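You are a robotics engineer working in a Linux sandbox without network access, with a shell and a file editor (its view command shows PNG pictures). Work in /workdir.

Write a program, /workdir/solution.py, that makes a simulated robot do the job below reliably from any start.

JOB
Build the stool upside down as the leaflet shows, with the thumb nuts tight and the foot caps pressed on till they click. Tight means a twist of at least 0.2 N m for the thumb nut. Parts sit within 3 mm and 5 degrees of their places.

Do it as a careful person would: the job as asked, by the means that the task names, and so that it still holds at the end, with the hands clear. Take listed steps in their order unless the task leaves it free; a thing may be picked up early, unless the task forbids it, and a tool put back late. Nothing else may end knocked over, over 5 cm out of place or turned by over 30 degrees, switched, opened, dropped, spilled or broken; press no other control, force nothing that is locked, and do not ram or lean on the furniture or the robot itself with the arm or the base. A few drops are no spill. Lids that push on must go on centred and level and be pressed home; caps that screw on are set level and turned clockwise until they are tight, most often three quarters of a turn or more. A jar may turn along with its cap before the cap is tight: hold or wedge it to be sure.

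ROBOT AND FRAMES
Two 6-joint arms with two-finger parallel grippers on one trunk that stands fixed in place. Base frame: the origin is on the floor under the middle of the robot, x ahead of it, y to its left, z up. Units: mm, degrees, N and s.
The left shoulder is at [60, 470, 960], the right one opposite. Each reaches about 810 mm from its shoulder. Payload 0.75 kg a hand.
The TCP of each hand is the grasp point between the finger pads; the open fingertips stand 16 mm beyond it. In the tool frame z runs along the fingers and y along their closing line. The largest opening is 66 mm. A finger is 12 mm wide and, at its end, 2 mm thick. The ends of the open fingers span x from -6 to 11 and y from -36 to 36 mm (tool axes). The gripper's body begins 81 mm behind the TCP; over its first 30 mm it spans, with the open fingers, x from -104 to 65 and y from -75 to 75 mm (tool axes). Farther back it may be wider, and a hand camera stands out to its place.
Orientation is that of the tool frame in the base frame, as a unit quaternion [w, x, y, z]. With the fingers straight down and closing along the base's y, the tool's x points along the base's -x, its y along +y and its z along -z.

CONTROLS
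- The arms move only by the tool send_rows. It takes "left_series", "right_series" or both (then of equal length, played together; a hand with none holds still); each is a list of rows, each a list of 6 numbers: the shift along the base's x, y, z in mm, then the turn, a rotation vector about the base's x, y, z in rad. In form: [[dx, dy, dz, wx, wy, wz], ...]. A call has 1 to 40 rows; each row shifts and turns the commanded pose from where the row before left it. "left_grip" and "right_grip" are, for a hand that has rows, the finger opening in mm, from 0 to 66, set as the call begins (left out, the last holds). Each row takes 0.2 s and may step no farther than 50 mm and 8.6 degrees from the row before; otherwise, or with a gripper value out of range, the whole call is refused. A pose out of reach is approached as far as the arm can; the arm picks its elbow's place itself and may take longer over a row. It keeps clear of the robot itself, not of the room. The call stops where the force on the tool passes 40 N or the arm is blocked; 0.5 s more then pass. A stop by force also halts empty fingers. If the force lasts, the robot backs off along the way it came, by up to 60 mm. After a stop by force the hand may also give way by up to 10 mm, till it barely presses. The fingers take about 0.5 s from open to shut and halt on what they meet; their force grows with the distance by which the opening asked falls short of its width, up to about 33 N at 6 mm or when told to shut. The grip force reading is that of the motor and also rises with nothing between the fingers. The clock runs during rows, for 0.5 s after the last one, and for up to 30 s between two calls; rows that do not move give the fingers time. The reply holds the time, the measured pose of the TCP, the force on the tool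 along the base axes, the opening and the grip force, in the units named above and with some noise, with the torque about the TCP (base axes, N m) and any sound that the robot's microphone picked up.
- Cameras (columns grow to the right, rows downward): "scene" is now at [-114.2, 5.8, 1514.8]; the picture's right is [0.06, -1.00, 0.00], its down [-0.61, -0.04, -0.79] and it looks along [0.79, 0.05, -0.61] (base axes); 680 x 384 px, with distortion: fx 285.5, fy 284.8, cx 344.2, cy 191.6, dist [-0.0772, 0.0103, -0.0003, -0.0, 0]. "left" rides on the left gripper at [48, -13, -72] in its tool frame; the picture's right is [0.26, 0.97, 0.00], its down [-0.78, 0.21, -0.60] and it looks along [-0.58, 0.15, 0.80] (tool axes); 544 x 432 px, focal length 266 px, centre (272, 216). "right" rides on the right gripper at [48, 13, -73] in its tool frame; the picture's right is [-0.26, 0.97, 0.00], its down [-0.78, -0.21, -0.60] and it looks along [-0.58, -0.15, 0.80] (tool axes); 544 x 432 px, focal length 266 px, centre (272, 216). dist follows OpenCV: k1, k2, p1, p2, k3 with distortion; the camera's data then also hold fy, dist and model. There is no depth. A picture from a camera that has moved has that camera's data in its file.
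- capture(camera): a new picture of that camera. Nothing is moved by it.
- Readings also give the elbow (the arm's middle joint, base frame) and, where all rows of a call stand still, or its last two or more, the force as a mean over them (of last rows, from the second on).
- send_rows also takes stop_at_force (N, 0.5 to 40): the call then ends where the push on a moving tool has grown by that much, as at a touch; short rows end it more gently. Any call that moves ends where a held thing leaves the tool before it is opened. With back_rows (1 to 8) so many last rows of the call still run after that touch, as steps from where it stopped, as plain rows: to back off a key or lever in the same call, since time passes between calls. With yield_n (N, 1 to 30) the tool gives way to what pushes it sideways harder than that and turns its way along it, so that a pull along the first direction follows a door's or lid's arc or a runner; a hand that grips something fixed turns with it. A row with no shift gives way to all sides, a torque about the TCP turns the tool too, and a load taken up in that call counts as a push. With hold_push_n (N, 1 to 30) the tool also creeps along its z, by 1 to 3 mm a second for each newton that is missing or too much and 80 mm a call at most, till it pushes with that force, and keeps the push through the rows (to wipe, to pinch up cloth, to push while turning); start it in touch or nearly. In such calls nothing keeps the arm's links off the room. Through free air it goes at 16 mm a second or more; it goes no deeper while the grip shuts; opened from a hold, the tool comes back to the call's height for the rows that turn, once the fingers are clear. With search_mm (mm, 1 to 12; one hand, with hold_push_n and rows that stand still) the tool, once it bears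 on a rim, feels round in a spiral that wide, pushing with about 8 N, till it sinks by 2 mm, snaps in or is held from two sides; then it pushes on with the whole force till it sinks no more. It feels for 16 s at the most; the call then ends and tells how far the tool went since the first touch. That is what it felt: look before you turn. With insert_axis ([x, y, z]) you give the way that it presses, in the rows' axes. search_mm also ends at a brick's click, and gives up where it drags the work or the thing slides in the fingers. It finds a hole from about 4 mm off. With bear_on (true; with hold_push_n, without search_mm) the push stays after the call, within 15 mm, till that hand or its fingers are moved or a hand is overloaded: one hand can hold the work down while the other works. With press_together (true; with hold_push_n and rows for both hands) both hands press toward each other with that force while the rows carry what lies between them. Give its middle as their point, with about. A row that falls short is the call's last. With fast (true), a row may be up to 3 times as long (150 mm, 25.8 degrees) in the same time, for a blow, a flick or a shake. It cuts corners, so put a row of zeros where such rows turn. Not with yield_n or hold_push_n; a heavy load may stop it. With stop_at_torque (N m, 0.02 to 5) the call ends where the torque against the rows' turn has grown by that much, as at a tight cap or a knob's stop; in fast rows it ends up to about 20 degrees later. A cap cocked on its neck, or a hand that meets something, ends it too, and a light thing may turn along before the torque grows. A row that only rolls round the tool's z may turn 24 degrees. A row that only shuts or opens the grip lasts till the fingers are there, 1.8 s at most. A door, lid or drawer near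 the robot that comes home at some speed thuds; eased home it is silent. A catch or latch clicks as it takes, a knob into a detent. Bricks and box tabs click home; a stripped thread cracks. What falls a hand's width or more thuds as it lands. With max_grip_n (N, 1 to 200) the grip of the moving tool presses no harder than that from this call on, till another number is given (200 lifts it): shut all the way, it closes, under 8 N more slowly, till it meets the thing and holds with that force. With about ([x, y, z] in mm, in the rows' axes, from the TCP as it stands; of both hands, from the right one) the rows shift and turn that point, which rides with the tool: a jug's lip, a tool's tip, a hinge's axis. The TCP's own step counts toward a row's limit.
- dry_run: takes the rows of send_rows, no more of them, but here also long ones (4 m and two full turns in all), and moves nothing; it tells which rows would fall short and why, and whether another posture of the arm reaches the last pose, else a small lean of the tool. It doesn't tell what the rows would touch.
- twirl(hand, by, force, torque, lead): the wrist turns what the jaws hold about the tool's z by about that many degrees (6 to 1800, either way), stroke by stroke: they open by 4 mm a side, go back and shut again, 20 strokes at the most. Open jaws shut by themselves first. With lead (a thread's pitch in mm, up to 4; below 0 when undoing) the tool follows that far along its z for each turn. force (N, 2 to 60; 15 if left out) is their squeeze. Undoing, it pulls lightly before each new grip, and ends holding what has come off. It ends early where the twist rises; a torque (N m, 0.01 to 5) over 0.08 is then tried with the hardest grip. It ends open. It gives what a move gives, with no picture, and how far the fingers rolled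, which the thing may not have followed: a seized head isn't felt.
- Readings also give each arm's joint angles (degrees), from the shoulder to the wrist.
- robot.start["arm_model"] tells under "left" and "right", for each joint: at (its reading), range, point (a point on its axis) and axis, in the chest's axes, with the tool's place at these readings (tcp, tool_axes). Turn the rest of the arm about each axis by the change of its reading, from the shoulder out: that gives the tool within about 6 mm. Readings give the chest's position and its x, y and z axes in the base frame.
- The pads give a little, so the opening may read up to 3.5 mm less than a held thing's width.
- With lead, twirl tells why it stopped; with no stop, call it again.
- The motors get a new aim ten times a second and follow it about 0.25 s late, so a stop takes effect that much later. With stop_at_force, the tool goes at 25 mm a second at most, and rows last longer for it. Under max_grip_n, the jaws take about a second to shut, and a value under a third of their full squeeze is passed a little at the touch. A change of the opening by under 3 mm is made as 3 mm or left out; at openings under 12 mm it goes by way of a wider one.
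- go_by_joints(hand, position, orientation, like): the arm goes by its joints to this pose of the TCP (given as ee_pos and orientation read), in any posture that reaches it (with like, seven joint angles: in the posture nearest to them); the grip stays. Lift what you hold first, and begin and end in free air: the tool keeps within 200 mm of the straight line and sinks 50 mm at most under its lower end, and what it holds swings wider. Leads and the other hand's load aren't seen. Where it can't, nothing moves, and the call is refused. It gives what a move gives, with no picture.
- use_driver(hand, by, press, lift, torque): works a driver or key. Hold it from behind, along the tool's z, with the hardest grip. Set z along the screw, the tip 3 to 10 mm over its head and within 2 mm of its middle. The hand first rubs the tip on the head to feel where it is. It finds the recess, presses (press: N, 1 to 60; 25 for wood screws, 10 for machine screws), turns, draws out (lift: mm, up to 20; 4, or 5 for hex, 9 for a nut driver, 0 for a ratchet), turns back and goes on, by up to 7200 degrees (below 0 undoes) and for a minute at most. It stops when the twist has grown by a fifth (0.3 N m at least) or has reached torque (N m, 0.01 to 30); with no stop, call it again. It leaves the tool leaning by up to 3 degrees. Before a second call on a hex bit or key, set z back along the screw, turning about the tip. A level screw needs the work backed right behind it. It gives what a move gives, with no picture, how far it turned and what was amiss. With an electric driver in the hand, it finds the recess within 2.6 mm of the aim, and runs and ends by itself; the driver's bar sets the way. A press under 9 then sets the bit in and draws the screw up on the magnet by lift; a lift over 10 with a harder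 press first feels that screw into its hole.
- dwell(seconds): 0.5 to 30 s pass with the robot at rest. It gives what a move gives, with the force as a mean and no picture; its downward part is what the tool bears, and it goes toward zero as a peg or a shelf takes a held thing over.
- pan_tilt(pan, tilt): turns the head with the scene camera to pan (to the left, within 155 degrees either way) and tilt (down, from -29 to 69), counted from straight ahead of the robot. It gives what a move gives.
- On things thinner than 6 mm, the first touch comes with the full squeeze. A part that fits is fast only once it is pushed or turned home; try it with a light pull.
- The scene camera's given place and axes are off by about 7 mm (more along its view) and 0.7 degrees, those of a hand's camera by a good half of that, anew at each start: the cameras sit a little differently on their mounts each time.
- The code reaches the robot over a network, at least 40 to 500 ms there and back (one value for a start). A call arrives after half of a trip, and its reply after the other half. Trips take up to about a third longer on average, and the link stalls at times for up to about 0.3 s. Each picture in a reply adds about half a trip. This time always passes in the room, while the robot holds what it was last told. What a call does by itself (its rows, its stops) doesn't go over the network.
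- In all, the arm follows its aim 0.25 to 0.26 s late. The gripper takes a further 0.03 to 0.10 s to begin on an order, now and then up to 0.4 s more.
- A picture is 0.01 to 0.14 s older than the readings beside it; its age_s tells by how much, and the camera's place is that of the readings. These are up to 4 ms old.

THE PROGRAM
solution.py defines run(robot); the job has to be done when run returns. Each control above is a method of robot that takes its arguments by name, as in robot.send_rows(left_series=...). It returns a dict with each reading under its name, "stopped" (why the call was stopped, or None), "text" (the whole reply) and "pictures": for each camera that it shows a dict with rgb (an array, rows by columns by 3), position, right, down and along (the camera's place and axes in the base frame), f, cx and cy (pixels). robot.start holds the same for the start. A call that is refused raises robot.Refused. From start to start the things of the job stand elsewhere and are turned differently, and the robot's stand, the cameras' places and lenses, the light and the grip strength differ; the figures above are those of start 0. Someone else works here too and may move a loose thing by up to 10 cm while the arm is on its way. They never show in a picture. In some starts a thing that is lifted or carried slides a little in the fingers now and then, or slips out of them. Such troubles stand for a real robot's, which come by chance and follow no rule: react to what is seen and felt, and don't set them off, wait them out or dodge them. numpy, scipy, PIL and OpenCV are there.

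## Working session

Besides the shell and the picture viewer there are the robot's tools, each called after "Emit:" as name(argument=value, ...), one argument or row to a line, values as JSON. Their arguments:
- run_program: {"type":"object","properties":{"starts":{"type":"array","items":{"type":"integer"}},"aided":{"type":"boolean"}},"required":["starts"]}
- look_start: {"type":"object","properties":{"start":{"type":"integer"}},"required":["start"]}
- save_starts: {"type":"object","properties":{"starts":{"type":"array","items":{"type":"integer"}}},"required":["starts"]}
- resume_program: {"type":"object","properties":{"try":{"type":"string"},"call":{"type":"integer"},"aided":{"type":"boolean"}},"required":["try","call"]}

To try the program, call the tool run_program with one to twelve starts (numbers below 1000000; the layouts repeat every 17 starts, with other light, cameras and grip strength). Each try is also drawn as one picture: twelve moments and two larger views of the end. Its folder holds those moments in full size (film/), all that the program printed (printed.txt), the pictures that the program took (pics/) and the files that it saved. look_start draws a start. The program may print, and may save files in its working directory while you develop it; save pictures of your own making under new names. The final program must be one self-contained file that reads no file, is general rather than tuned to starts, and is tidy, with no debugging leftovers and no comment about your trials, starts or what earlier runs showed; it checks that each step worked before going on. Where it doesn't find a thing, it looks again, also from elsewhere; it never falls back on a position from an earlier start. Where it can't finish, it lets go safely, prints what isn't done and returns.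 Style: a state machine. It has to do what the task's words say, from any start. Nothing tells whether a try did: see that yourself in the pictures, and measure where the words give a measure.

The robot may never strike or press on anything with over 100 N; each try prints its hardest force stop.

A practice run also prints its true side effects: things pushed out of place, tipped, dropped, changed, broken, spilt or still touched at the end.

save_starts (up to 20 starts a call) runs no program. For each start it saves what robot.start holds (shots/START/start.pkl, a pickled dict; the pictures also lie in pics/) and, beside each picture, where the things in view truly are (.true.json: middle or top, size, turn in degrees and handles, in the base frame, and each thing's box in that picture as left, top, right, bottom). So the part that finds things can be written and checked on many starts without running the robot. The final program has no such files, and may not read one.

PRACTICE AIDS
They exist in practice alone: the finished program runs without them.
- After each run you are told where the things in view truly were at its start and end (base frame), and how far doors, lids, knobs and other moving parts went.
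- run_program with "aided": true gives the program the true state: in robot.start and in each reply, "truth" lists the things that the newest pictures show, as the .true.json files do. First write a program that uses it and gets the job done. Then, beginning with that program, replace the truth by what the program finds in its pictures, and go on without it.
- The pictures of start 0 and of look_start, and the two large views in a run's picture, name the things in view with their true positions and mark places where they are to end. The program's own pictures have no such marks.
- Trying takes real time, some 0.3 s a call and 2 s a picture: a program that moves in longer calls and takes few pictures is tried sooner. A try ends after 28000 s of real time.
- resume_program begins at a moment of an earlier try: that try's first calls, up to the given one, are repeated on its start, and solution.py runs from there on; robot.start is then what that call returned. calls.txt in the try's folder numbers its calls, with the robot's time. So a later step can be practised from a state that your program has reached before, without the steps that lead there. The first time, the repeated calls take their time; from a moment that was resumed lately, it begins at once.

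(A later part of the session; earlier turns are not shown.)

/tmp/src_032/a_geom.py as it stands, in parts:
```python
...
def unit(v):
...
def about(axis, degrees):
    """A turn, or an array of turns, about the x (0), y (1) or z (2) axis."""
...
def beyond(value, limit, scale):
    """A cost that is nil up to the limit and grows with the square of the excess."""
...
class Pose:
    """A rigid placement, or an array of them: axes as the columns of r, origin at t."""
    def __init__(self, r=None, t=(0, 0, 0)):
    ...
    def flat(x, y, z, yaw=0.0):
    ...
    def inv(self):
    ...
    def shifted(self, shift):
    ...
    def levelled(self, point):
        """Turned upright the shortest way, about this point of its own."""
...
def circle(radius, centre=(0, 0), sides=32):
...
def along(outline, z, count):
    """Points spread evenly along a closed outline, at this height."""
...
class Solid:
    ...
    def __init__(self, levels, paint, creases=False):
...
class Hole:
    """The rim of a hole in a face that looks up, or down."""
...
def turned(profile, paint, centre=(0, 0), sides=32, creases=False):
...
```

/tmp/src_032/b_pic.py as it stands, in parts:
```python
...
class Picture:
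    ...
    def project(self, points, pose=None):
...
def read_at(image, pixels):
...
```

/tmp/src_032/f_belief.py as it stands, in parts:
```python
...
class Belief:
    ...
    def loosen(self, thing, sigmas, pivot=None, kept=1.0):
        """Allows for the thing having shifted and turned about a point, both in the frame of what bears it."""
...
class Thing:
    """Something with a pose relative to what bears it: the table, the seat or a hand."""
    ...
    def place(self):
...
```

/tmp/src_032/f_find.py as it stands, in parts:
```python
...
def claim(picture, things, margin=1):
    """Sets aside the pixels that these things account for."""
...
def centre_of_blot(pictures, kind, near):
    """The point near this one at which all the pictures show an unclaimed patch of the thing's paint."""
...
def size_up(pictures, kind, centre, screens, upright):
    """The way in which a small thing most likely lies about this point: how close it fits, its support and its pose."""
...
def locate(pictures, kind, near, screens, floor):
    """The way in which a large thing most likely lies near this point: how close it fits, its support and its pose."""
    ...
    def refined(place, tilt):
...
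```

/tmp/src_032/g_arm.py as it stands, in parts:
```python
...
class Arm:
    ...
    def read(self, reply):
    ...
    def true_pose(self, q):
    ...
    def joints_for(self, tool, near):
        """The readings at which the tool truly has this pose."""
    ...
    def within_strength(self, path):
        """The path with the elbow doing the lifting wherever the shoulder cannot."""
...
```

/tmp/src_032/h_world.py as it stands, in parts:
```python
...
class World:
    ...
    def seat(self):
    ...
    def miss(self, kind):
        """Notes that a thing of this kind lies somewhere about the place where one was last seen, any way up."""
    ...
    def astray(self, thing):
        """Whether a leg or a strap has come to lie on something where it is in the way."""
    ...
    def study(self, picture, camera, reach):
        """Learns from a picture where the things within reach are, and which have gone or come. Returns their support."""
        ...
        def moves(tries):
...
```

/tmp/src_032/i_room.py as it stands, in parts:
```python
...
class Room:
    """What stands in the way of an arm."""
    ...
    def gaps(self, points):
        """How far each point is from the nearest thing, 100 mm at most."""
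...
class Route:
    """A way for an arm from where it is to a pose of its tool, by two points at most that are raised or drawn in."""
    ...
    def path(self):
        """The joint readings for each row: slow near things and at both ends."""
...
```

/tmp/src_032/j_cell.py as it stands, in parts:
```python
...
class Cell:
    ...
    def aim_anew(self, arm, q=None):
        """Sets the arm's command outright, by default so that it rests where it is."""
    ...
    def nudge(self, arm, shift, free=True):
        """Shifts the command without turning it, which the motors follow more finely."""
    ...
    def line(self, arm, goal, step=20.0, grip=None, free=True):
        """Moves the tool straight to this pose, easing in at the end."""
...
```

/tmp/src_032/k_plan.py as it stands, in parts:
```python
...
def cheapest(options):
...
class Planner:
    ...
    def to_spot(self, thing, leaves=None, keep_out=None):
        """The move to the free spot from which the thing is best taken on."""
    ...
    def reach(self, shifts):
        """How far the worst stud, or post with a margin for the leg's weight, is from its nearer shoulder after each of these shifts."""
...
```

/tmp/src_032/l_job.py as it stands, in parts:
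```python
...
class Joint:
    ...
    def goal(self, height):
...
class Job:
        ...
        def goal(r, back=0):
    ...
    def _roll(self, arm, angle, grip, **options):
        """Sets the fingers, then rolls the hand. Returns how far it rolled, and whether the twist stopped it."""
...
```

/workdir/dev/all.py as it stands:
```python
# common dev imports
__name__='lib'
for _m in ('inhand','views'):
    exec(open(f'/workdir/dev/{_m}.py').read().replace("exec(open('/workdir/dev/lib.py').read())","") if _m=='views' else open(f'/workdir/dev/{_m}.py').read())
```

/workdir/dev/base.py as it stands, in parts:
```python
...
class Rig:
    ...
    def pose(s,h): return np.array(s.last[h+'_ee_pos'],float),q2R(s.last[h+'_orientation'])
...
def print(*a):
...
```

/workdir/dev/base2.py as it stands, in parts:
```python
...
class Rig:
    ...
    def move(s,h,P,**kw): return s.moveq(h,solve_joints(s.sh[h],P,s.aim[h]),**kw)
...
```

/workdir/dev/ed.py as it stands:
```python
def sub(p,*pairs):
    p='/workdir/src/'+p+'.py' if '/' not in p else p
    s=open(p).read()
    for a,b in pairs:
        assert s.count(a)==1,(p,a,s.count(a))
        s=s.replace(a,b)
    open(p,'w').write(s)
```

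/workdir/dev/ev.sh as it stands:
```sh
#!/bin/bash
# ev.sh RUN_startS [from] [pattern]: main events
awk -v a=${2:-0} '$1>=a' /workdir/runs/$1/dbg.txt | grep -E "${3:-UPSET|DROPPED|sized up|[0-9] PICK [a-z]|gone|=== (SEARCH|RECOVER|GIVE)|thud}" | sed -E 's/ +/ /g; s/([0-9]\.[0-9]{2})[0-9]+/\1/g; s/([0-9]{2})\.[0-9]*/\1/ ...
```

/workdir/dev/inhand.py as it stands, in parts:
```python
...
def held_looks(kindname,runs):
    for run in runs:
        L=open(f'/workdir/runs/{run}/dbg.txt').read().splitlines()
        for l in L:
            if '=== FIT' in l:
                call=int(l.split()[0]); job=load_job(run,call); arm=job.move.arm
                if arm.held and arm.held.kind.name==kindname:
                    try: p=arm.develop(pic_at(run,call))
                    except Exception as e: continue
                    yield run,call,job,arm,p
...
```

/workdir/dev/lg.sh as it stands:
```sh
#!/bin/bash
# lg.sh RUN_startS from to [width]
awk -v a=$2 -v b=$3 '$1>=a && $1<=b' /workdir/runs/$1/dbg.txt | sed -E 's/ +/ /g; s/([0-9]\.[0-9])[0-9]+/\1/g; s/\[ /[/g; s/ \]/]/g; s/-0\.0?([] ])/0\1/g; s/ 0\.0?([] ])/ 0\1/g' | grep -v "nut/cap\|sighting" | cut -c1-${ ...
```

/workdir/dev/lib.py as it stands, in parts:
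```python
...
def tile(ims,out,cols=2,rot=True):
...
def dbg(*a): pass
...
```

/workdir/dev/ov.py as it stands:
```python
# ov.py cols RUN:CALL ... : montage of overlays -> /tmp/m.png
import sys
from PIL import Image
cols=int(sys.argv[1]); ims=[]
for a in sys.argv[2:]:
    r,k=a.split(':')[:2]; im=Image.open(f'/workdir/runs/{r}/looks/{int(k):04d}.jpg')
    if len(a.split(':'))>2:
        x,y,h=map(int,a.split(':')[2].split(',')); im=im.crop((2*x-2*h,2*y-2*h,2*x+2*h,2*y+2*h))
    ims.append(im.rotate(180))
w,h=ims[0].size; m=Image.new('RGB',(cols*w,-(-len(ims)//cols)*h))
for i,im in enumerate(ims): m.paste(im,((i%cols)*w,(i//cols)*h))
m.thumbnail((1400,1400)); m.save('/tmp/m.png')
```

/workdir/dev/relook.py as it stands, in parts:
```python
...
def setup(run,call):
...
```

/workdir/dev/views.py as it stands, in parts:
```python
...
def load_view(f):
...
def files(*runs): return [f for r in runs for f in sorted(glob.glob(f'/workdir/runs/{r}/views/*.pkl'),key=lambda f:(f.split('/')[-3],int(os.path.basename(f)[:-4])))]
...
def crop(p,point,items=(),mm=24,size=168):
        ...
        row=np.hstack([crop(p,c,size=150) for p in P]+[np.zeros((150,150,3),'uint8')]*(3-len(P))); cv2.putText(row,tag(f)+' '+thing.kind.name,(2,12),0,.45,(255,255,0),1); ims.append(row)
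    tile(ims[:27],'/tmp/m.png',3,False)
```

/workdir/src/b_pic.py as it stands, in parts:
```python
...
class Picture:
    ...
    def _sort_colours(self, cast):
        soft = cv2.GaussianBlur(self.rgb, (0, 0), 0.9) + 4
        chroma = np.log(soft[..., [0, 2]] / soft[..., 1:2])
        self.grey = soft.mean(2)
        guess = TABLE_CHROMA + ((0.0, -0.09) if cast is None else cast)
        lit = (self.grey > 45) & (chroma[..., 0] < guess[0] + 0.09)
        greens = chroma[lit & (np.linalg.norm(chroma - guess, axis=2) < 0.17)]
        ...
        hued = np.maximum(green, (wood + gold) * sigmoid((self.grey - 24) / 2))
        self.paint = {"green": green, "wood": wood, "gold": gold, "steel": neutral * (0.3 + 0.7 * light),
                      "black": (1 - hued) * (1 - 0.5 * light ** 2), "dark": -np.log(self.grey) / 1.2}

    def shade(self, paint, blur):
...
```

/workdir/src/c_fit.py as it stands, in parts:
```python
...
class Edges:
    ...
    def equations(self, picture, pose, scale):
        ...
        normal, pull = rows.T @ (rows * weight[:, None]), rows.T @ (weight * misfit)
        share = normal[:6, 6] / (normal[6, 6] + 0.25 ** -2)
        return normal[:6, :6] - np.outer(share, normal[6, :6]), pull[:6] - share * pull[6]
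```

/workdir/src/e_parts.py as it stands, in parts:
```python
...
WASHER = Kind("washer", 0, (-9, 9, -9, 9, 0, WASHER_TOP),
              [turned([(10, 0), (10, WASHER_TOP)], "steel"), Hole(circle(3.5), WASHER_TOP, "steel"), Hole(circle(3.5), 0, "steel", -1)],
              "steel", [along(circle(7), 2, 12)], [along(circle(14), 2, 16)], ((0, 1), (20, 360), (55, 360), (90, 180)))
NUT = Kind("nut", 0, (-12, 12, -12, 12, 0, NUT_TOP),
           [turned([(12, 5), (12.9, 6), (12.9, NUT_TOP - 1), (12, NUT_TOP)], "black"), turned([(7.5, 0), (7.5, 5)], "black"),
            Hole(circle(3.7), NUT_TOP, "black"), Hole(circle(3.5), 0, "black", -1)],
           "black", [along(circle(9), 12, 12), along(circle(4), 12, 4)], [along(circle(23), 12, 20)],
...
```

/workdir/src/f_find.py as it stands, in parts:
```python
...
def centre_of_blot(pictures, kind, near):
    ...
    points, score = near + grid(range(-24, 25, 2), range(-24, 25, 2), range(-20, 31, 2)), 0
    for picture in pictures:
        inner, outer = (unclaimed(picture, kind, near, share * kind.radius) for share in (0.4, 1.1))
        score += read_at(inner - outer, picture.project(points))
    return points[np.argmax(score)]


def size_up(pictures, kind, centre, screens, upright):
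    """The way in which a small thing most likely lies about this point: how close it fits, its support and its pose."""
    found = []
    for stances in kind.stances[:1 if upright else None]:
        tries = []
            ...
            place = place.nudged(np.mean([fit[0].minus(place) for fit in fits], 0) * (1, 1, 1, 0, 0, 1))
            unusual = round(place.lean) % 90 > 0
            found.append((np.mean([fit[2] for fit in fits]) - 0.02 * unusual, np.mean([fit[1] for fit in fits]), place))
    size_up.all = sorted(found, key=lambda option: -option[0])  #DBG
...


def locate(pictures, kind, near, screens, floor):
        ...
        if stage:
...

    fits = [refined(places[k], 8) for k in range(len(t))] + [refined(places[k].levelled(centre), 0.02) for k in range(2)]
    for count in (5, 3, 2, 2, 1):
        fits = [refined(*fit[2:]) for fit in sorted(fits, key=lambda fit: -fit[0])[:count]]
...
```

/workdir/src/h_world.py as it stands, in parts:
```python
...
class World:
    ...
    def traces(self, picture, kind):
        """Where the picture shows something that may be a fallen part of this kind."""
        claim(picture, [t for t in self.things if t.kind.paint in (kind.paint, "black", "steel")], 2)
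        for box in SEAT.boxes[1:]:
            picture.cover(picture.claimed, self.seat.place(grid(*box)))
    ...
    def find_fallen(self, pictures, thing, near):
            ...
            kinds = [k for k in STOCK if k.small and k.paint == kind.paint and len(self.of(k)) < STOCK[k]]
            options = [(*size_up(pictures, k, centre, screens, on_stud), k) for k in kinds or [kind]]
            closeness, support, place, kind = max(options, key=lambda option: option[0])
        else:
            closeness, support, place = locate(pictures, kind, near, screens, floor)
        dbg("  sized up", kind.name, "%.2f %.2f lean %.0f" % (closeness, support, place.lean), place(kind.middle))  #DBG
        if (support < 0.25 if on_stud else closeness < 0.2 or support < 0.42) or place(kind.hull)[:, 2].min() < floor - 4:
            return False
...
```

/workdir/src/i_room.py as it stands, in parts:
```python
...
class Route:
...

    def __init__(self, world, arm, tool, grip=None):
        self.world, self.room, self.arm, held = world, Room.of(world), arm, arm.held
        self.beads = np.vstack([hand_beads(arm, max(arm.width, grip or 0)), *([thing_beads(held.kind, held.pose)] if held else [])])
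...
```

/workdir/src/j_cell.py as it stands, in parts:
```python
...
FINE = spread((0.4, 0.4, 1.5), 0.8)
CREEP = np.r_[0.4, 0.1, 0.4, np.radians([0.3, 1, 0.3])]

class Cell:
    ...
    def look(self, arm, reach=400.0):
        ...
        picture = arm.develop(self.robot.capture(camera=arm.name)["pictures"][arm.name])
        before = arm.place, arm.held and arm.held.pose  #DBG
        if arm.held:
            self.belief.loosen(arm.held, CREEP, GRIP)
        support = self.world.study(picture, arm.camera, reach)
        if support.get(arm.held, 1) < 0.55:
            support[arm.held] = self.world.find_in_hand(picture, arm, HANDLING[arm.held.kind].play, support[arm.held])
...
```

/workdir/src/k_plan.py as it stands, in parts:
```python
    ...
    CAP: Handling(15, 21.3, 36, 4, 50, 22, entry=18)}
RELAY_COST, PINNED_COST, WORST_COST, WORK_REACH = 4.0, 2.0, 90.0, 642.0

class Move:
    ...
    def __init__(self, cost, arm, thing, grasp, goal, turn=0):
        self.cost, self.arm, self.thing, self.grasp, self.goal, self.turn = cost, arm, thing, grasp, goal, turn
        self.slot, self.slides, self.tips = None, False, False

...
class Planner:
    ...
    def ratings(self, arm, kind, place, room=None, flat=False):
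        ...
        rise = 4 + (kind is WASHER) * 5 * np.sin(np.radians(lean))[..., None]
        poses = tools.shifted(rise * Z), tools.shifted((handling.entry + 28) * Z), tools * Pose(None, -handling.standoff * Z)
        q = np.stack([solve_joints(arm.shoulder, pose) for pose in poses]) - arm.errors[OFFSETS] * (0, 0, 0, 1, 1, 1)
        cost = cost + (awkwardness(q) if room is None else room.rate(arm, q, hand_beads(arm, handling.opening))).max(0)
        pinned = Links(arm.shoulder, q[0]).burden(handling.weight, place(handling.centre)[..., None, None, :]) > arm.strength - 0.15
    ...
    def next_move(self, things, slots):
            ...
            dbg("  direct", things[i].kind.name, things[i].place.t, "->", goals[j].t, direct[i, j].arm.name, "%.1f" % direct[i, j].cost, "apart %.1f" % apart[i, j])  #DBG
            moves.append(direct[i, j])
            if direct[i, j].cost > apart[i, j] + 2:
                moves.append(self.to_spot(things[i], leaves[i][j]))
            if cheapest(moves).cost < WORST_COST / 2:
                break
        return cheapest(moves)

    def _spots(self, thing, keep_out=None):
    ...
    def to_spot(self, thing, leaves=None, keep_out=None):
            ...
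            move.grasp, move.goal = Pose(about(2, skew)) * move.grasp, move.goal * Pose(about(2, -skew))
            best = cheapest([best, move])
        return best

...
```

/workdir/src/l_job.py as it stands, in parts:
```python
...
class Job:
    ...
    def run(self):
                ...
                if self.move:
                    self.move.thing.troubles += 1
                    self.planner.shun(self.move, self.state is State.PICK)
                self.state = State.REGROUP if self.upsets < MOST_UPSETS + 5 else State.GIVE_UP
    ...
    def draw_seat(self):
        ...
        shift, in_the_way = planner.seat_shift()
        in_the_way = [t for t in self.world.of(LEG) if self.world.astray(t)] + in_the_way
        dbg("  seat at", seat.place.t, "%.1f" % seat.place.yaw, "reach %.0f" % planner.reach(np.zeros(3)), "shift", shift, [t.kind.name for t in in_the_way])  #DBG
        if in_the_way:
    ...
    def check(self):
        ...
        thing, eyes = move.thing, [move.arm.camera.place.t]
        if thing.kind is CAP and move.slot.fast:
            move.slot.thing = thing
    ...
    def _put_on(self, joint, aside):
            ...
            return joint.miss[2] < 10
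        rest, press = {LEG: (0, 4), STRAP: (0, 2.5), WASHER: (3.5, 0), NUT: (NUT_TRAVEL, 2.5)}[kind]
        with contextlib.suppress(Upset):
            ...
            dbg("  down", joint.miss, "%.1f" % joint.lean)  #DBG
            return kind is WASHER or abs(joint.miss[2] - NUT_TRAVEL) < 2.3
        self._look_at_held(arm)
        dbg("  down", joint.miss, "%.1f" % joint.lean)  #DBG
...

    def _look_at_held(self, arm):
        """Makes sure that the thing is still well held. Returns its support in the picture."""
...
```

```bash
cd /workdir; cat runs/033_start3/dbg.txt | cut -c1-130
```

```text
start [364.0, -37.0, 786.0] 0 110.0 tcp [361.1, -28.8, 802.6] F [-5.1, -5.9, 3.0] 25.1 None
down [364.0, -37.0, 786.0] 0 110.0 tcp [361.2, -28.6, 802.5] F [-3.4, -5.2, 16.4] 25.1 None
turn 8 [364.0, -37.0, 786.0] 0 103.0 tcp [361.4, -28.7, 802.4] F [-4.8, -6.5, 13.5] 25.1 None
up [363.0, -39.0, 787.0] 0 103.0 tcp [360.5, -30.4, 802.9] F [-2.2, -2.9, -8.5] 25.1 None
up [363.0, -40.0, 787.0] 0 103.0 tcp [360.3, -31.9, 803.4] F [-0.2, -2.3, -9.3] 25.1 None
back [363.0, -40.0, 786.0] 0 103.0 tcp [360.3, -32.0, 802.4] F [-7.1, -11.6, 5.7] 25.1 None
down [363.0, -40.0, 786.0] 0 104.0 tcp [361.0, -31.5, 802.1] F [-7.5, -11.9, 15.9] 25.1 None
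turn 12 [363.0, -40.0, 786.0] 0 97.0 tcp [362.0, -31.0, 801.5] F [-7.5, -12.5, 18.8] 25.1 None
up [363.0, -40.0, 786.0] 0 97.0 tcp [362.1, -31.3, 801.5] F [-1.0, -3.4, 0.5] 24.7 None
up [363.0, -40.0, 786.0] 0 97.0 tcp [362.0, -31.4, 801.6] F [1.2, -0.4, -4.5] 24.7 None
back [363.0, -40.0, 786.0] 0 97.0 tcp [362.1, -31.1, 801.4] F [-3.4, -7.2, 9.4] 24.7 None
down [363.0, -40.0, 786.0] 0 97.0 tcp [362.3, -30.9, 801.3] F [-5.5, -9.4, 18.6] 24.7 None
turn 20 [363.0, -40.0, 786.0] 0 80.0 tcp [363.1, -31.7, 801.1] F [-6.8, -11.7, 17.9] 25.1 None
up [363.0, -40.0, 786.0] 0 80.0 tcp [362.9, -32.1, 801.4] F [-0.8, -3.6, -3.9] 25.1 None
up [363.0, -40.0, 786.0] 0 80.0 tcp [362.8, -32.1, 801.5] F [1.6, -0.5, -8.3] 25.1 None
back [363.0, -40.0, 786.0] 0 80.0 tcp [362.8, -31.7, 801.2] F [-5.6, -9.0, 10.2] 25.1 None
down [363.0, -40.0, 786.0] 0 80.0 tcp [362.9, -31.5, 801.1] F [-6.7, -9.8, 19.9] 25.1 None
turn 30 [363.0, -40.0, 786.0] 0 50.0 tcp [362.9, -32.8, 800.7] F [-9.8, -17.6, 18.1] 25.1 None
up [362.0, -39.0, 786.0] 0 50.0 tcp [362.4, -33.0, 801.0] F [-3.9, -6.0, -6.8] 25.1 None
up [362.0, -39.0, 787.0] 0 50.0 tcp [361.6, -32.4, 801.4] F [-2.1, -4.2, -7.7] 25.1 None
back [362.0, -39.0, 786.0] 0 50.0 tcp [361.7, -31.6, 800.7] F [-7.3, -12.4, 9.3] 25.1 None
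down [362.0, -38.0, 786.0] 0 50.0 tcp [361.9, -31.5, 800.6] F [-9.7, -13.4, 16.3] 25.1 None
turn 50 [362.0, -37.0, 786.0] 0 0.0 tcp [360.5, -31.2, 799.5] F [-9.7, -12.3, 19.2] 24.7 None
up [362.0, -37.0, 786.0] 0 0.0 tcp [360.2, -31.4, 799.8] F [-4.9, -6.8, -2.9] 24.7 None
up [362.0, -37.0, 786.0] 0 -1.0 tcp [360.2, -31.5, 799.9] F [-2.5, -3.9, -7.7] 24.7 None
back [362.0, -37.0, 786.0] 0 -1.0 tcp [360.4, -31.2, 799.6] F [-6.0, -9.6, 12.5] 24.7 None
```

```bash
cd /workdir; cat > /tmp/s1.py <<'EOF'
exec(open('/workdir/dev/all.py').read())
import multiprocessing as mp
def one(f):
    try: job,thing,P,point,truth=load_view(f)
    except Exception as e: return None
    if len(P)<2 or not thing.kind.small: return None
    w=job.world; kind=thing.kind; centre=centre_of_blot(P,kind,point)
    T=[t for t in truth or [] if np.linalg.norm(np.array(t['centre'])-centre)<20 and t['name'].split()[-1] in('nut','cap','washer')]
    screens=[(t.shape,t.place) for t in w.things if np.linalg.norm(t.place.t-point)<200+kind.radius]
    k={'nut':NUT,'cap':CAP,'washer':WASHER}[T[0]['name'].split()[-1]] if T else kind
    size_up(P,k,centre,screens,False); room=Room.of(w)
    out=[(c,s,p.lean,room.gaps(p(k.hull)).min(),p(k.middle)) for c,s,p in size_up.all]
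    return f.split('/')[3]+':'+os.path.basename(f)[:-4],k.name,T[0] if T else None,out
F=files(*sorted(d.split('/')[-2] for d in glob.glob('/workdir/runs/*/views')))
print(len(F))
with mp.Pool(2) as pool: R=[r for r in pool.map(one,F) if r]
pickle.dump(R,open('/tmp/sized.pkl','wb'))
EOF
sed -i 's/^def one/__name__="__main__"\ndef one/' /tmp/s1.py
python3 - <<'EOF'
exec(open('/workdir/dev/ed.py').read())
sub('e_parts',("turned([(12, 5), (12.9, 6), (12.9, NUT_TOP - 1), (12, NUT_TOP)]","turned([(12, 5), (12.65, 6), (12.65, NUT_TOP - 1), (11.6, NUT_TOP)]"),("Hole(circle(3.5), 0, \"black\", -1)","Hole(circle(3.3), 0, \"black\", -1)"))
EOF
time python3 /tmp/s1.py
```

```text
454
real	2m30.496s
user	4m20.108s
sys	0m9.115s
```

```bash
cd /workdir; cat > /tmp/s2.py <<'EOF'
import pickle,numpy as np
np.set_printoptions(precision=1,suppress=True,linewidth=200)
R=pickle.load(open('/tmp/sized.pkl','rb'))
def pick(out,f): return max(out,key=lambda o:o[0]-f(o))
def pen(o,a=.05,free=1.0,w=2.5,cap=.08): g=o[3]; return min(a*(max(abs(g)-free,0)/w)**2,cap if g>0 else 1)
def err(k,T,o):
    t=T['tilt']; l=o[2]
    if k=='washer': t=min(t,180-t)
    return abs(t-l)
n=0;bad=[0,0]
for tag,k,T,out in R:
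    if T is None:
        b=pick(out,pen); 
        if b[0]-pen(b)>.12 and b[1]>.3: print('NONE',tag,k,'%.2f %.2f lean %.0f gap %.1f'%b[:4],b[4])
        continue
    a,b=out[0],pick(out,pen); n+=1; bad[0]+=err(k,T,a)>12; bad[1]+=err(k,T,b)>12
    if err(k,T,a)>12 or err(k,T,b)>12 or b[1]<.45: print(tag[:3]+tag[9:],k,T['tilt'],T['centre'][2],'| old %.2f %.2f lean %.0f gap %.1f'%a[:4],'| new %.2f %.2f lean %.0f gap %.1f'%b[:4])
print(n,bad); print(np.array([pick(out,pen)[3] for tag,k,T,out in R if T]))
EOF
python3 /tmp/s2.py
```

```text
NONE 028_start0:287 nut 0.38 0.67 lean 0 gap 0.9 [514.5 182.  769.2]
NONE 028_start3:131 cap 0.37 0.67 lean 90 gap -0.2 [300.2 405.3 751.2]
NONE 028_start3:159 cap 0.42 0.68 lean 0 gap 0.6 [340.2 424.2 753. ]
0299:919 washer 0 771.0 | old 0.19 0.31 lean 0 gap 8.1 | new 0.13 0.28 lean 90 gap 0.2
NONE 031_start7:320 nut 0.13 0.36 lean 42 gap 2.1 [ 880.8 -101.7  753.1]
NONE 032_start2:174 cap 0.19 0.38 lean 90 gap 0.3 [ 400.6 -239.9  752.8]
NONE 032_start2:300 cap 0.45 0.72 lean 0 gap -0.2 [405.3 233.4 752.4]
NONE 032_start2:324 cap 0.24 0.48 lean 0 gap -1.8 [ 402.9 -240.3  750.7]
NONE 032_start2:691 cap 0.28 0.51 lean 0 gap -0.4 [ 402.2 -239.8  751.8]
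NONE 032_start2:806 nut 0.31 0.57 lean 180 gap -0.1 [529.5 -52.1 773.5]
NONE 032_start2:1269 nut 0.23 0.42 lean 180 gap -0.5 [433.9 100.  770.3]
0322:1329 nut 47 773.0 | old 0.20 0.40 lean 90 gap 0.8 | new 0.20 0.40 lean 90 gap 0.8
NONE 032_start2:1532 nut 0.19 0.38 lean 90 gap -1.2 [436.4 147.8 773.8]
0323:466 nut 180 748.0 | old 0.24 0.50 lean 0 gap -6.8 | new 0.23 0.48 lean 180 gap -1.0
0323:598 nut 180 748.0 | old 0.29 0.57 lean 0 gap -6.9 | new 0.26 0.51 lean 180 gap -2.5
0324:588 washer 180 766.0 | old 0.47 0.77 lean 55 gap -9.7 | new 0.43 0.78 lean 0 gap 0.5
0324:1108 washer 180 763.0 | old 0.51 0.85 lean 55 gap -10.8 | new 0.50 0.83 lean 0 gap 0.1
0324:1130 washer 180 763.0 | old 0.53 0.80 lean 55 gap -10.8 | new 0.50 0.87 lean 0 gap 0.1
0325:754 nut 90 775.0 | old 0.25 0.44 lean 90 gap -0.6 | new 0.25 0.44 lean 90 gap -0.6
0325:1410 nut 90 778.0 | old 0.21 0.44 lean 90 gap -0.6 | new 0.21 0.44 lean 90 gap -0.6
NONE 032_start8:46 cap 0.55 0.82 lean 0 gap -0.8 [552.5 182.2 751. ]
NONE 032_start8:594 washer 0.16 0.39 lean 20 gap -2.0 [213.1 131.8 742.6]
NONE 032_start8:778 washer 0.17 0.38 lean 55 gap 2.7 [552.5 173.  751.7]
NONE 032_start8:788 washer 0.37 0.67 lean 55 gap 6.7 [835.4 221.3 755.7]
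46 [np.int64(6), np.int64(2)]
[ 0.5 -0.9 -0.4 -0.2  0.1 -0.3 -0.3  0.1 -1.1  2.   2.4  2.3  2.1  2.3  2.6  2.5  2.6  2.6  2.4  2.5  2.6  0.2 -0.7  0.6  0.6  0.8 -1.  -2.5  0.2 -0.8  0.5 -0.5 -1.3  0.3 -0.1  0.1  0.1  0.1 -1.2
 -0.6  0.3 -0.4 -0.6 -0.6 -0.8 -0.4]
```

```bash
cd /workdir; sed -n 60,90p dev/lib.py; cat > /tmp/w1.py <<'EOF'
exec(open('/workdir/dev/all.py').read())
ims=[]
for run in sorted(d.split('/')[-1] for d in glob.glob('/workdir/runs/032_*')):
    for l in open(f'/workdir/runs/{run}/dbg.txt'):
        if 'CHECK washer' in l:
            call=int(l.split()[0]); job,arm,p=setup(run,call); t=job.move.thing
            sup=job.world.study(p,arm.camera,400); goal=job.world.seat.place*job.move.slot.pose
            ring=read_at(p.grey,p.project(goal(np.vstack([along(circle(r),2,24) for r in (5.5,7.5)]))))
            axis=goal.r[:,0] if job.world.grain>0 else goal.r[:,1]; inward=-np.sign(axis@(goal.t-job.world.seat.place.t))*axis
            bar=read_at(p.grey,p.project(goal.t+inward*np.arange(15,30,2)[:,None]))
            txt='%s %d s%.2f %.0f/%.0f L%.0f'%(run[9:],call,sup.get(t,0),np.median(ring),np.median(bar),p.level)
            im=crop(p,goal.t,[(WASHER,t.place)],22,170); cv2.putText(im,txt,(2,12),0,.36,(255,255,0),1); ims.append(im)
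tile(ims,'/tmp/m.png',8,False)
EOF
python3 /tmp/w1.py
```

```text
def paintmap(p):
    im=np.zeros(p.rgb.shape)
    for k,c in dict(green=(0,110,0),wood=(200,60,0),gold=(255,230,0),steel=(150,150,150)).items(): im+=p.paint[k][...,None]*c
    b=p.paint['black'][...,None]; return np.clip(im*(1-b)+b*np.array([0,60,255]),0,255).astype('uint8')
def gam(p): return np.clip(255*(p.rgb/255)**.7,0,255).astype('uint8')
def track(run):
    """per call: hand, q before, q after, aim before, aim after, aim path, reply"""
    out=[]; cmd={}; q={}
    sh={n:np.array([60,470*s,960.]) for n,s in SIDES.items()}; sg={n:np.array([-s,1,1,-s,1,-s]) for n,s in SIDES.items()}
    for c,n,kw,r in calls(run):
        if n=='capture': continue
        new={h:solve_joints(sh[h],quaternion_pose(r[h+'_ee_pos'],r[h+'_orientation']),np.array(r[h+'_joint angles'])[[0,1,3,4,5,6]]*sg[h]) for h in SIDES}
        if n=='go_by_joints': h=kw['hand']; cmd[h]=quaternion_pose(kw['position'],kw['orientation'])
        elif n=='send_rows':
            h='left' if 'left_series' in kw else 'right'
            if h in cmd and h in q:
                path=[solve_joints(sh[h],cmd[h],q[h])]
                for row in kw[h+'_series']: cmd[h]=cmd[h].nudged(np.array(row)); path.append(solve_joints(sh[h],cmd[h],path[-1]))
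                out.append(dict(c=c,h=h,q0=q[h],q=new[h],path=np.array(path),r=r,kw=kw,sh=sh[h]))
        q=new
    return out
def load_job(run,call):
    import enum
    g=globals()
    class U(pickle.Unpickler):
        def persistent_load(s,i): return None if i[0]=='robot' else g[i[1]] if i[0]=='g' else g[i[1]][i[2]]
    return upgrade(U(open(f'/workdir/runs/{run}/states/{call}.pkl','rb')).load()[2])
exec(open('/workdir/dev/upgrade.py').read())
def pic_at(run,call):
    k=[c for c,n,kw,r in calls(run) if n=='capture'].index(call)
    f=[f for f in sorted(glob.glob(f'/workdir/runs/{run}/pics/*.json'),key=lambda f:int(os.path.basename(f).split('_')[0])) if not os.path.basename(f).startswith('000')][k]; d=json.load(open(f)); d['rgb']=cv2.imread(f[:-4]+'png')[...,::-1]; return d
```

View /tmp/m.png

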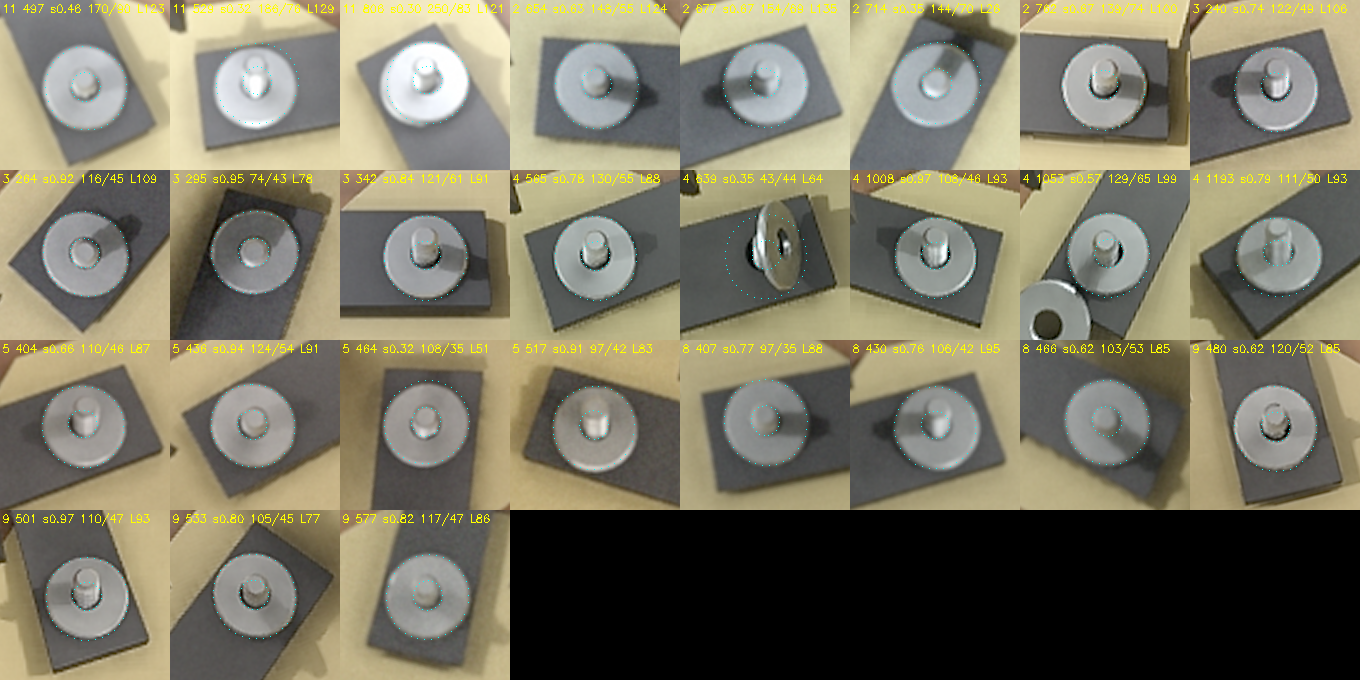

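```bash
cd /workdir; dev/ev.sh 032_start1 0 "UPSET|seat at|[0-9] PICK [a-z]|sized up" | head -48
```

```text
 23 40 seat at [419 90 737] -1.7 reach 656 shift [-10 -20 0.] []
 36 58 seat at [415 77 738] 0.3 reach 651 shift [-10 -10 0.] []
 49 71 seat at [414 75 738] 0.9 reach 650 shift [-10 -10 0.] []
 61 83 seat at [413 72 738] 1.2 reach 648 shift [-10 -10 0.] []
 75 97 seat at [411 70 738] 1.6 reach 647 shift [0. -20 0.] ['leg']
 75 97 PICK leg [637 -131 738] right cost 23 tilt 45 to [754 -373 738] spot
 87 120 UPSET SET_DOWN NoWay('no free way')
 94 129 seat at [412 69 739] 1.8 reach 648 shift [0. -30 0.] ['leg']
 94 129 PICK leg [636 -125 739] right cost 25 tilt 50 to [785 -372 739] spot
 109 155 UPSET SET_DOWN NoWay('no free way')
 111 159 UPSET SET_DOWN NoWay('out of reach')
 112 159 UPSET SET_DOWN NoWay('out of reach')
 134 197 sized up leg 0.12 0.16 lean 0 [607 -145 826]
 142 220 sized up leg 0.11 0.16 lean 0 [604 -144 833]
 156 263 sized up leg 0.11 0.14 lean 0 [608 -140 827]
 183 351 seat at [412 69 739] 1.8 reach 648 shift [0. -30 0.] []
 197 375 PICK leg [596 496 739] left cost 5.9 tilt 10 to [554 173 761] slot
 207 392 UPSET FIT NoWay('no free way')
 214 403 PICK leg [599 500 739] left cost 6.3 tilt 10 to [554 173 761] slot
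 223 418 UPSET FIT NoWay('no free way')
 238 449 sized up leg 0.12 0.17 lean 0 [609 -149 827]
 262 517 sized up leg 0.18 0.24 lean 0 [606 -156 828]
 280 582 sized up leg 0.12 0.16 lean 0 [609 -148 825]
 290 601 sized up leg 0.12 0.17 lean 0 [607 -150 829]
```

```bash
cd /workdir; bash dev/lg.sh 032_start1 23 62 200 | grep -E "seat at|gripped|follow|look" | cut -c1-130 | head -30; bash dev/lg.sh 032_start1 195 209 200 | cut -c1-150;  python3 dev/ov.py 1 032_start1:2
```

```text
 23 40.2 look r [0 -0.2 0 -0.1 0.1 0] leg 0.7 leg 0.7 nut 0.3 nut 0.4 nut 0.6
 23 40.2 seat at [419.6 90.3 737.8] -1.7 reach 656 shift [-10. -20. 0] []
 24 43.0 follow r 7 miss [0.0 -0.2 0 0 0 0] F [-1.4 0.9 -1.9]
 25 47.4 follow l 18 miss [0 0.3 0 0 0.1 -0.2] F [-3.7 4.7 1.]
 26 47.4 look l [0.5 -0.5 0.6 0 0 0] seat 0.5
 27 49.1 follow l 4 miss [0 0.2 -0.1 0 0.0 -0.2] F [1.7 -0.4 1.1]
 28 49.1 look l [-0.3 0.3 -0.5 0 0 0] seat 0.6
 29 50.7 follow l 3 miss [0 0 -0.1 0 0.2 0] F [0.8 -2. 1.6]
 30 50.7 look l [0 0.2 -0.2 0 0 0] seat 0.6
 31 52.2 gripped seat 5.2 22.9 [-1.3 0.3 -1.0 0.2 0.2 -0.3]
 32 54.8 follow l 9 miss [1.5 0 0.1 1.0 0.7 0.1] F [-1. 16.5 3.9]
 35 58.7 follow l 5 miss [0 -0.2 0.3 0.1 -0.2 0] F [0. 1. -1.7]
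 36 58.7 look l [0 0 0 0 0 0.] seat 0.5
 36 58.7 seat at [415.4 77.5 738.1] 0.3 reach 651 shift [-10. -10. 0] []
 37 60.1 follow l 1 miss [0 0 0 0.1 0 0.2] F [3.3 -5.3 -0.5]
 38 60.1 look l [0.7 0.5 -0.1 0 0 0] seat 0.5 wash 0.7
 39 61.9 follow l 4 miss [0.1 0 0.1 0 -0.2 0] F [0.6 -1.4 1.5]
 40 61.9 look l [0.0 0 0 0.0 0 0] seat 0.6
 41 63.4 follow l 3 miss [0.0 0.2 0 -0.1 0.1 0.1] F [-0.8 0.5 1.1]
 42 63.4 look l [0.0 -0.3 0.2 0 0 0] seat 0.6
 44 65.9 gripped seat 5.4 23.2 [-0.1 -0.5 0.6 0.5 0.5 -0.2]
 45 67.9 follow l 6 miss [1.6 -0.1 0.3 1.0 0.3 0.1] F [0.4 15.8 3.6]
 48 71.8 follow l 5 miss [0 -0.1 0.1 0.1 0 0] F [-0.7 0.9 -1.3]
 49 71.8 look l [0 0.1 -0.1 0 0 0] seat 0.5 wash 0.6
 49 71.8 seat at [414.1 75.0 738.2] 0.9 reach 650 shift [-10. -10. 0] []
 50 73.1 follow l 1 miss [0.0 -0.2 0.1 0 0 0] F [4. -5.9 -0.5]
 51 73.1 look l [-0.2 0 0 0 0 0] seat 0.5 wash 0.7
 52 74.9 follow l 4 miss [0.1 0 0.3 -0.1 -0.4 0] F [0.1 -0.9 0.6]
 53 74.9 look l [0 -0.1 0 0 0 0] seat 0.6
 54 76.4 follow l 3 miss [0 0 0.1 0 -0.2 0] F [-0.4 -1.8 1.3]
 196 375.6 follow l 5 miss [-0.1 -0.3 0.5 0 -0.5 0] F [4.5 -6.8 -1.8]
 197 375.6 look l [0.6 -0.1 0.2 0 0 0] seat 0.2 nut 0.6
 197 375.6 === CHOOSE cpu 39 03:33:07
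 197 375.6 direct leg [596.0 496.2 739.4] -> [554.3 173.3 761.6] left 5.9 apart 5.4
 197 375.6 === PICK cpu 39 03:33:07
 197 375.6 PICK leg [596.0 496.2 739.4] left cost 5.9 tilt 10 to [554.3 173.3 761.6] slot
 197 375.6 route l to [595.7 508.4 957.6] q [8. 41. 47. -10. 93. 98.] length 696 least gap 30.1
 198 383.0 follow l 18 miss [0.0 0 0.1 0 -0.1 0] F [-7.5 -1.5 -1.9]
 199 383.0 look l [-0.2 -0.7 0.5 0 0.0 -0.1] leg 0.6 leg 0.6 stra 0.5 stra 0.7
 200 385.4 follow l 6 miss [0 0.1 0.1 0 -0.2 0] F [2.5 0.2 1.6]
 201 385.4 look l [0.0 -0.3 0.4 0.1 0 0] leg 0.6 leg 0.6 stra 0.5 stra 0.7
 202 387.4 follow l 4 miss [-0.1 -0.1 0 -0.1 -0.1 0] F [1.1 0.4 2.2]
 203 387.4 look l [-0.1 0 0.0 0 0 0] leg 0.6 leg 0.6 stra 0.8
 204 388.9 nudge [-0.1 1.9 -0.5 0 0.1 0.1] by [0 4.2 0] exp [-0.2 1.8 -0.5 0 0. -0.2] got [-0.1 2.6 -0.7 0 0 -0.2]
 205 390.4 gripped leg 15.8 23.3 [0.3 0.7 -0.4 0 -0.3 -0.3]
 206 392.6 follow l 7 miss [0.0 -0.3 0.1 0.2 -0.1 0] F [-4.6 -0.2 -10.7]
 207 392.6 look l [0.2 0 0 0 0 0] leg 0.8 leg 0.6 stra 0.5 stra 0.6 | held 0.6 [1.8 1.3 -0.9 -0.5 0.8 0.2]
 207 392.6 === FIT cpu 41 03:33:20
 207 392.6 route l to [547.1 177.6 950.8] q [-27. 44. 44. -10. 87. 63.] length 605 least gap -14.3
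 207 392.6 UPSET FIT NoWay('no free way')
 207 392.6 === REGROUP cpu 42 03:33:21
 208 392.6 look l [0.0 0 0 0 0 0] leg 0.7 leg 0.6 stra 0.5 stra 0.7 | held 0.6 [0.0 0 0 0 0 0]
 208 392.6 === SET_DOWN cpu 43 03:33:24
 209 392.6 look l [0.0 0 0 0. 0 0] leg 0.7 leg 0.6 stra 0.5 stra 0.7 | held 0.6 [0.0 0 0 0 0 0.]Traceback (most recent call last):
  File "/workdir/dev/ov.py", line 6, in <module>
    r,k=a.split(':')[:2]; im=Image.open(f'/workdir/runs/{r}/looks/{int(k):04d}.jpg')
                             ~~~~~~~~~~^^^^^^^^^^^^^^^^^^^^^^^^^^^^^^^^^^^^^^^^^^^^^
    fp = builtins.open(filename, "rb")
FileNotFoundError: [Errno 2] No such file or directory: '/workdir/runs/032_start1/looks/0002.jpg'
```

```bash
cd /workdir; head -20 src/a_geom.py; python3 - <<'EOF'
exec(open('/workdir/dev/ed.py').read())
sub('b_pic',('''        self.paint = {"green": green, "wood": wood, "gold": gold, "steel": neutral * (0.3 + 0.7 * light),
                      "black": (1 - hued) * (1 - 0.5 * light ** 2), "dark": -np.log(self.grey) / 1.2}''',
'''        self.paint = {"green": green, "wood": wood, "gold": gold, "steel": neutral * (0.3 + 0.7 * light),
                      "bright": neutral * (0.3 + 0.7 * np.log(np.maximum(4 * self.grey / self.level, 1))),
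                      "black": (1 - hued) * (1 - 0.5 * light ** 2), "dark": -np.log(self.grey) / 1.2}'''))
sub('e_parts',('[turned([(10, 0), (10, WASHER_TOP)], "steel")','[turned([(10, 0), (10, WASHER_TOP)], "bright")'))
sub('c_fit',('normal[6, 6] + 0.25 ** -2)','normal[6, 6] + 16 / self.slack.mean() ** 6)'))
sub('f_find',('def size_up(pictures, kind, centre, screens, upright):\n    """The way in which a small thing most likely lies about this point: how close it fits, its support and its pose."""',
 'def size_up(pictures, kind, centre, screens, room):\n    """The way in which a small thing most likely lies about this point: how close it fits, its support and its pose.\n    It has to rest on something in the room; with no room given, it is upright on a stud."""'),
 ('kind.stances[:1 if upright else None]','kind.stances[:None if room else 1]'),
 ('''            unusual = round(place.lean) % 90 > 0
            found.append((np.mean([fit[2] for fit in fits]) - 0.02 * unusual,''',
 '''            doubt = 0.02 * (round(place.lean) % 90 > 0) + (beyond(abs(room.gaps(place(kind.hull)).min()), 1.5, 11) if room else 0)
            found.append((np.mean([fit[2] for fit in fits]) - doubt,'''),
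 ('''    fits = [refined(places[k], 8) for k in range(len(t))] + [refined(places[k].levelled(centre), 0.02) for k in range(2)]
''','''    level = [places[k].levelled(centre) * Pose.flat(*kind.middle, yaw) * Pose(None, -kind.middle)
             for k in range(2) for yaw in ((0, 90, 180, 270) if kind is LEG else (0,))]
    fits = [refined(places[k], 8) for k in range(len(t))] + [refined(place, 0.02) for place in level]
'''))
sub('h_world',('''        claim(picture, [t for t in self.things if t.kind.paint in (kind.paint, "black", "steel")], 2)
''','''        claim(picture, self.of(STRAP), 2)
        straps = picture.claimed > 0
        if kind is WASHER and straps.any():
            straps &= picture.grey < 1.5 * np.median(picture.grey[straps])
        claim(picture, [t for t in self.things if t.kind.paint in (kind.paint, "black", "steel") and t.kind is not STRAP], 2)
        picture.claimed[straps] = 1
'''),
('size_up(pictures, k, centre, screens, on_stud)','size_up(pictures, k, centre, screens, None if on_stud else Room.of(self, thing))'),
('''        else:
            closeness, support, place = locate(''','''        else:
            for picture in pictures:
                claim(picture, [t for t in self.things if t.kind.paint == kind.paint], 2)
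            closeness, support, place = locate('''),
('''        if (support < 0.25 if on_stud else closeness < 0.2 or support < 0.42) or place(kind.hull)[:, 2].min() < floor - 4:''',
 '''        least = 0.25 if on_stud else kind.least_support + 0.14
        if support < least or closeness < 0.17 * (not on_stud) or place(kind.hull)[:, 2].min() < floor - 4:'''))
sub('j_cell',('CREEP = np.r_[0.4, 0.1, 0.4, np.radians([0.3, 1, 0.3])]','CREEP = {small: np.r_[shift, 0.1, shift, np.radians([0.3, 1, 0.3])] for small, shift in ((False, 0.4), (True, 0.2))}'),
('self.belief.loosen(arm.held, CREEP, GRIP)','self.belief.loosen(arm.held, CREEP[arm.held.kind.small], GRIP)'),
('if support.get(arm.held, 1) < 0.55:','if arm.held and support.get(arm.held, 1) < (0.3 if arm.held.kind in (NUT, CAP) else 0.55):'))
sub('i_room',('''    def __init__(self, world, arm, tool, grip=None):
        self.world, self.room, self.arm, held = world, Room.of(world), arm, arm.held''','''    def __init__(self, world, arm, tool, grip=None, without=None):
        self.world, self.room, self.arm, held = world, Room.of(world, without), arm, arm.held'''))
sub('k_plan',('''tools * Pose(None, -handling.standoff * Z)
        q = np.stack(''','''tools * Pose(None, -handling.standoff * Z)
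        poses += (poses[0] * Pose(about(2, FIRST_TURN)),) * (kind is NUT)
        q = np.stack('''),
('RELAY_COST, PINNED_COST, WORST_COST, WORK_REACH = 4.0, 2.0, 90.0, 642.0','RELAY_COST, PINNED_COST, WORST_COST, WORK_REACH, FIRST_TURN = 4.0, 2.0, 90.0, 642.0, 12.0'),
('''            moves.append(direct[i, j])
            if direct[i, j].cost > apart[i, j] + 2:
                moves.append(self.to_spot(things[i], leaves[i][j]))
            if cheapest(moves).cost < WORST_COST / 2:
                break
        return cheapest(moves)
''','''            moves.append(self._rehearsed(direct[i, j]))
            if direct[i, j].cost > apart[i, j] + 2:
                moves.append(self.to_spot(things[i], leaves[i][j]))
            if cheapest(moves).cost < (WORST_COST / 2 if moves[0].has_way else apart[i, j] + RELAY_COST):
                break
        return cheapest(moves)

    def _rehearsed(self, move):
        """The move, made dear if it lifts a leg and the arm then finds no way to its goal."""
        handling = HANDLING[move.thing.kind]
        if move.thing.kind is LEG and not move.slides and move.cost < WORST_COST:
            arm, tool = copy.copy(move.arm), move.thing.place * move.grasp
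            arm.held, arm.width = Thing(move.grasp.inv, arm, LEG), handling.width
            arm.load, arm.load_at = handling.weight, move.grasp.inv(handling.centre)
            try:
                arm.q = arm.joints_for(tool, None)
                arm.q = arm.within_strength([arm.joints_for(tool.shifted((handling.entry + 22) * Z), arm.q)])[0]
                arm.place = arm.true_pose(arm.q)
                Route(self.world, arm, move.goal.shifted((handling.entry + 26 if move.slot else 28) * Z) * move.grasp, None, move.thing)
            except NoWay:
                move.cost, move.has_way = move.cost + WORST_COST / 2, False
                dbg("  no way", move.thing.place.t, move.goal.t)  #DBG
        return move
'''),
('self.slot, self.slides, self.tips = None, False, False','self.slot, self.slides, self.tips, self.has_way = None, False, False, True'),
('''            best = cheapest([best, move])
        return best''','''            if move.cost < best.cost:
                best = cheapest([best, self._rehearsed(move)])
        return best'''))
sub('l_job',('''                    self.move.thing.troubles += 1
''','''                    self.move.thing.troubles += not isinstance(upset, NoWay)
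'''),
('''        in_the_way = [t for t in self.world.of(LEG) if self.world.astray(t)] + in_the_way
''','''        if in_the_way and planner.reach(np.zeros(3)) < WORK_REACH + 8:
            shift, in_the_way = np.zeros(3), []
        in_the_way = [t for t in self.world.of(LEG) if self.world.astray(t)] + in_the_way
'''),
('''        before = arm.place
        pull = unit(shift) * (1.25 * min(np.linalg.norm(shift), 22 + 5 * abs(turned), 42) + 5)
        cell.line(arm, before.shifted(pull), 6, free=False)
''','''        before, way, length = arm.place, unit(shift), min(np.linalg.norm(shift), 22 + 5 * abs(turned), 42)
        cell.line(arm, before.shifted(way * (1.25 * length + 5)), 6, free=False)
        for _ in range(2):
            short = length - (arm.place(GRIP) - before(GRIP)) @ way
            if short > 4:
                cell.nudge(arm, way * min(short, 12), free=False)
'''),
('''        if thing.kind is CAP and move.slot.fast:''','''        if thing.kind is NUT or thing.kind is CAP and move.slot.fast:'''),
('NUT: (NUT_TRAVEL, 2.5)}[kind]','NUT: (NUT_TRAVEL - 1.5, 2.5)}[kind]'),
('''            return kind is WASHER or abs(joint.miss[2] - NUT_TRAVEL) < 2.3
''','''            return kind is WASHER or self._start_thread(arm)
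'''),
('''    def _look_at_held(self, arm):''','''    def _start_thread(self, arm):
        """Turns the nut a little and pulls at it lightly. Tells whether the thread holds it."""
        self._roll(arm, FIRST_TURN, 0)
        self.cell.aim_anew(arm)
        before = arm.place(GRIP)
        self.cell.line(arm, arm.place.shifted(11 * Z), 6, free=False)
        dbg("  pulled", arm.place(GRIP) - before, arm.force)  #DBG
        return arm.place(GRIP)[2] - before[2] < 4.5

    def _look_at_held(self, arm):'''))
EOF
grep -n "def beyond" -A4 src/a_geom.py
```

```text
import contextlib
import enum
import itertools
import math

import cv2
import numpy as np
from scipy import linalg, ndimage, optimize, spatial
from scipy.spatial.transform import Rotation

X, Y, Z = np.eye(3)
TABLE_Z = 740.0


class Upset(Exception):
    """Something has not gone as planned."""


class NoWay(Upset):
    """A move was not begun, for want of reach or room."""
61:def beyond(value, limit, scale):
62-    """A cost that is nil up to the limit and grows with the square of the excess."""
63-    return np.square(np.maximum((value - limit) / scale, 0))
64-
65-
```

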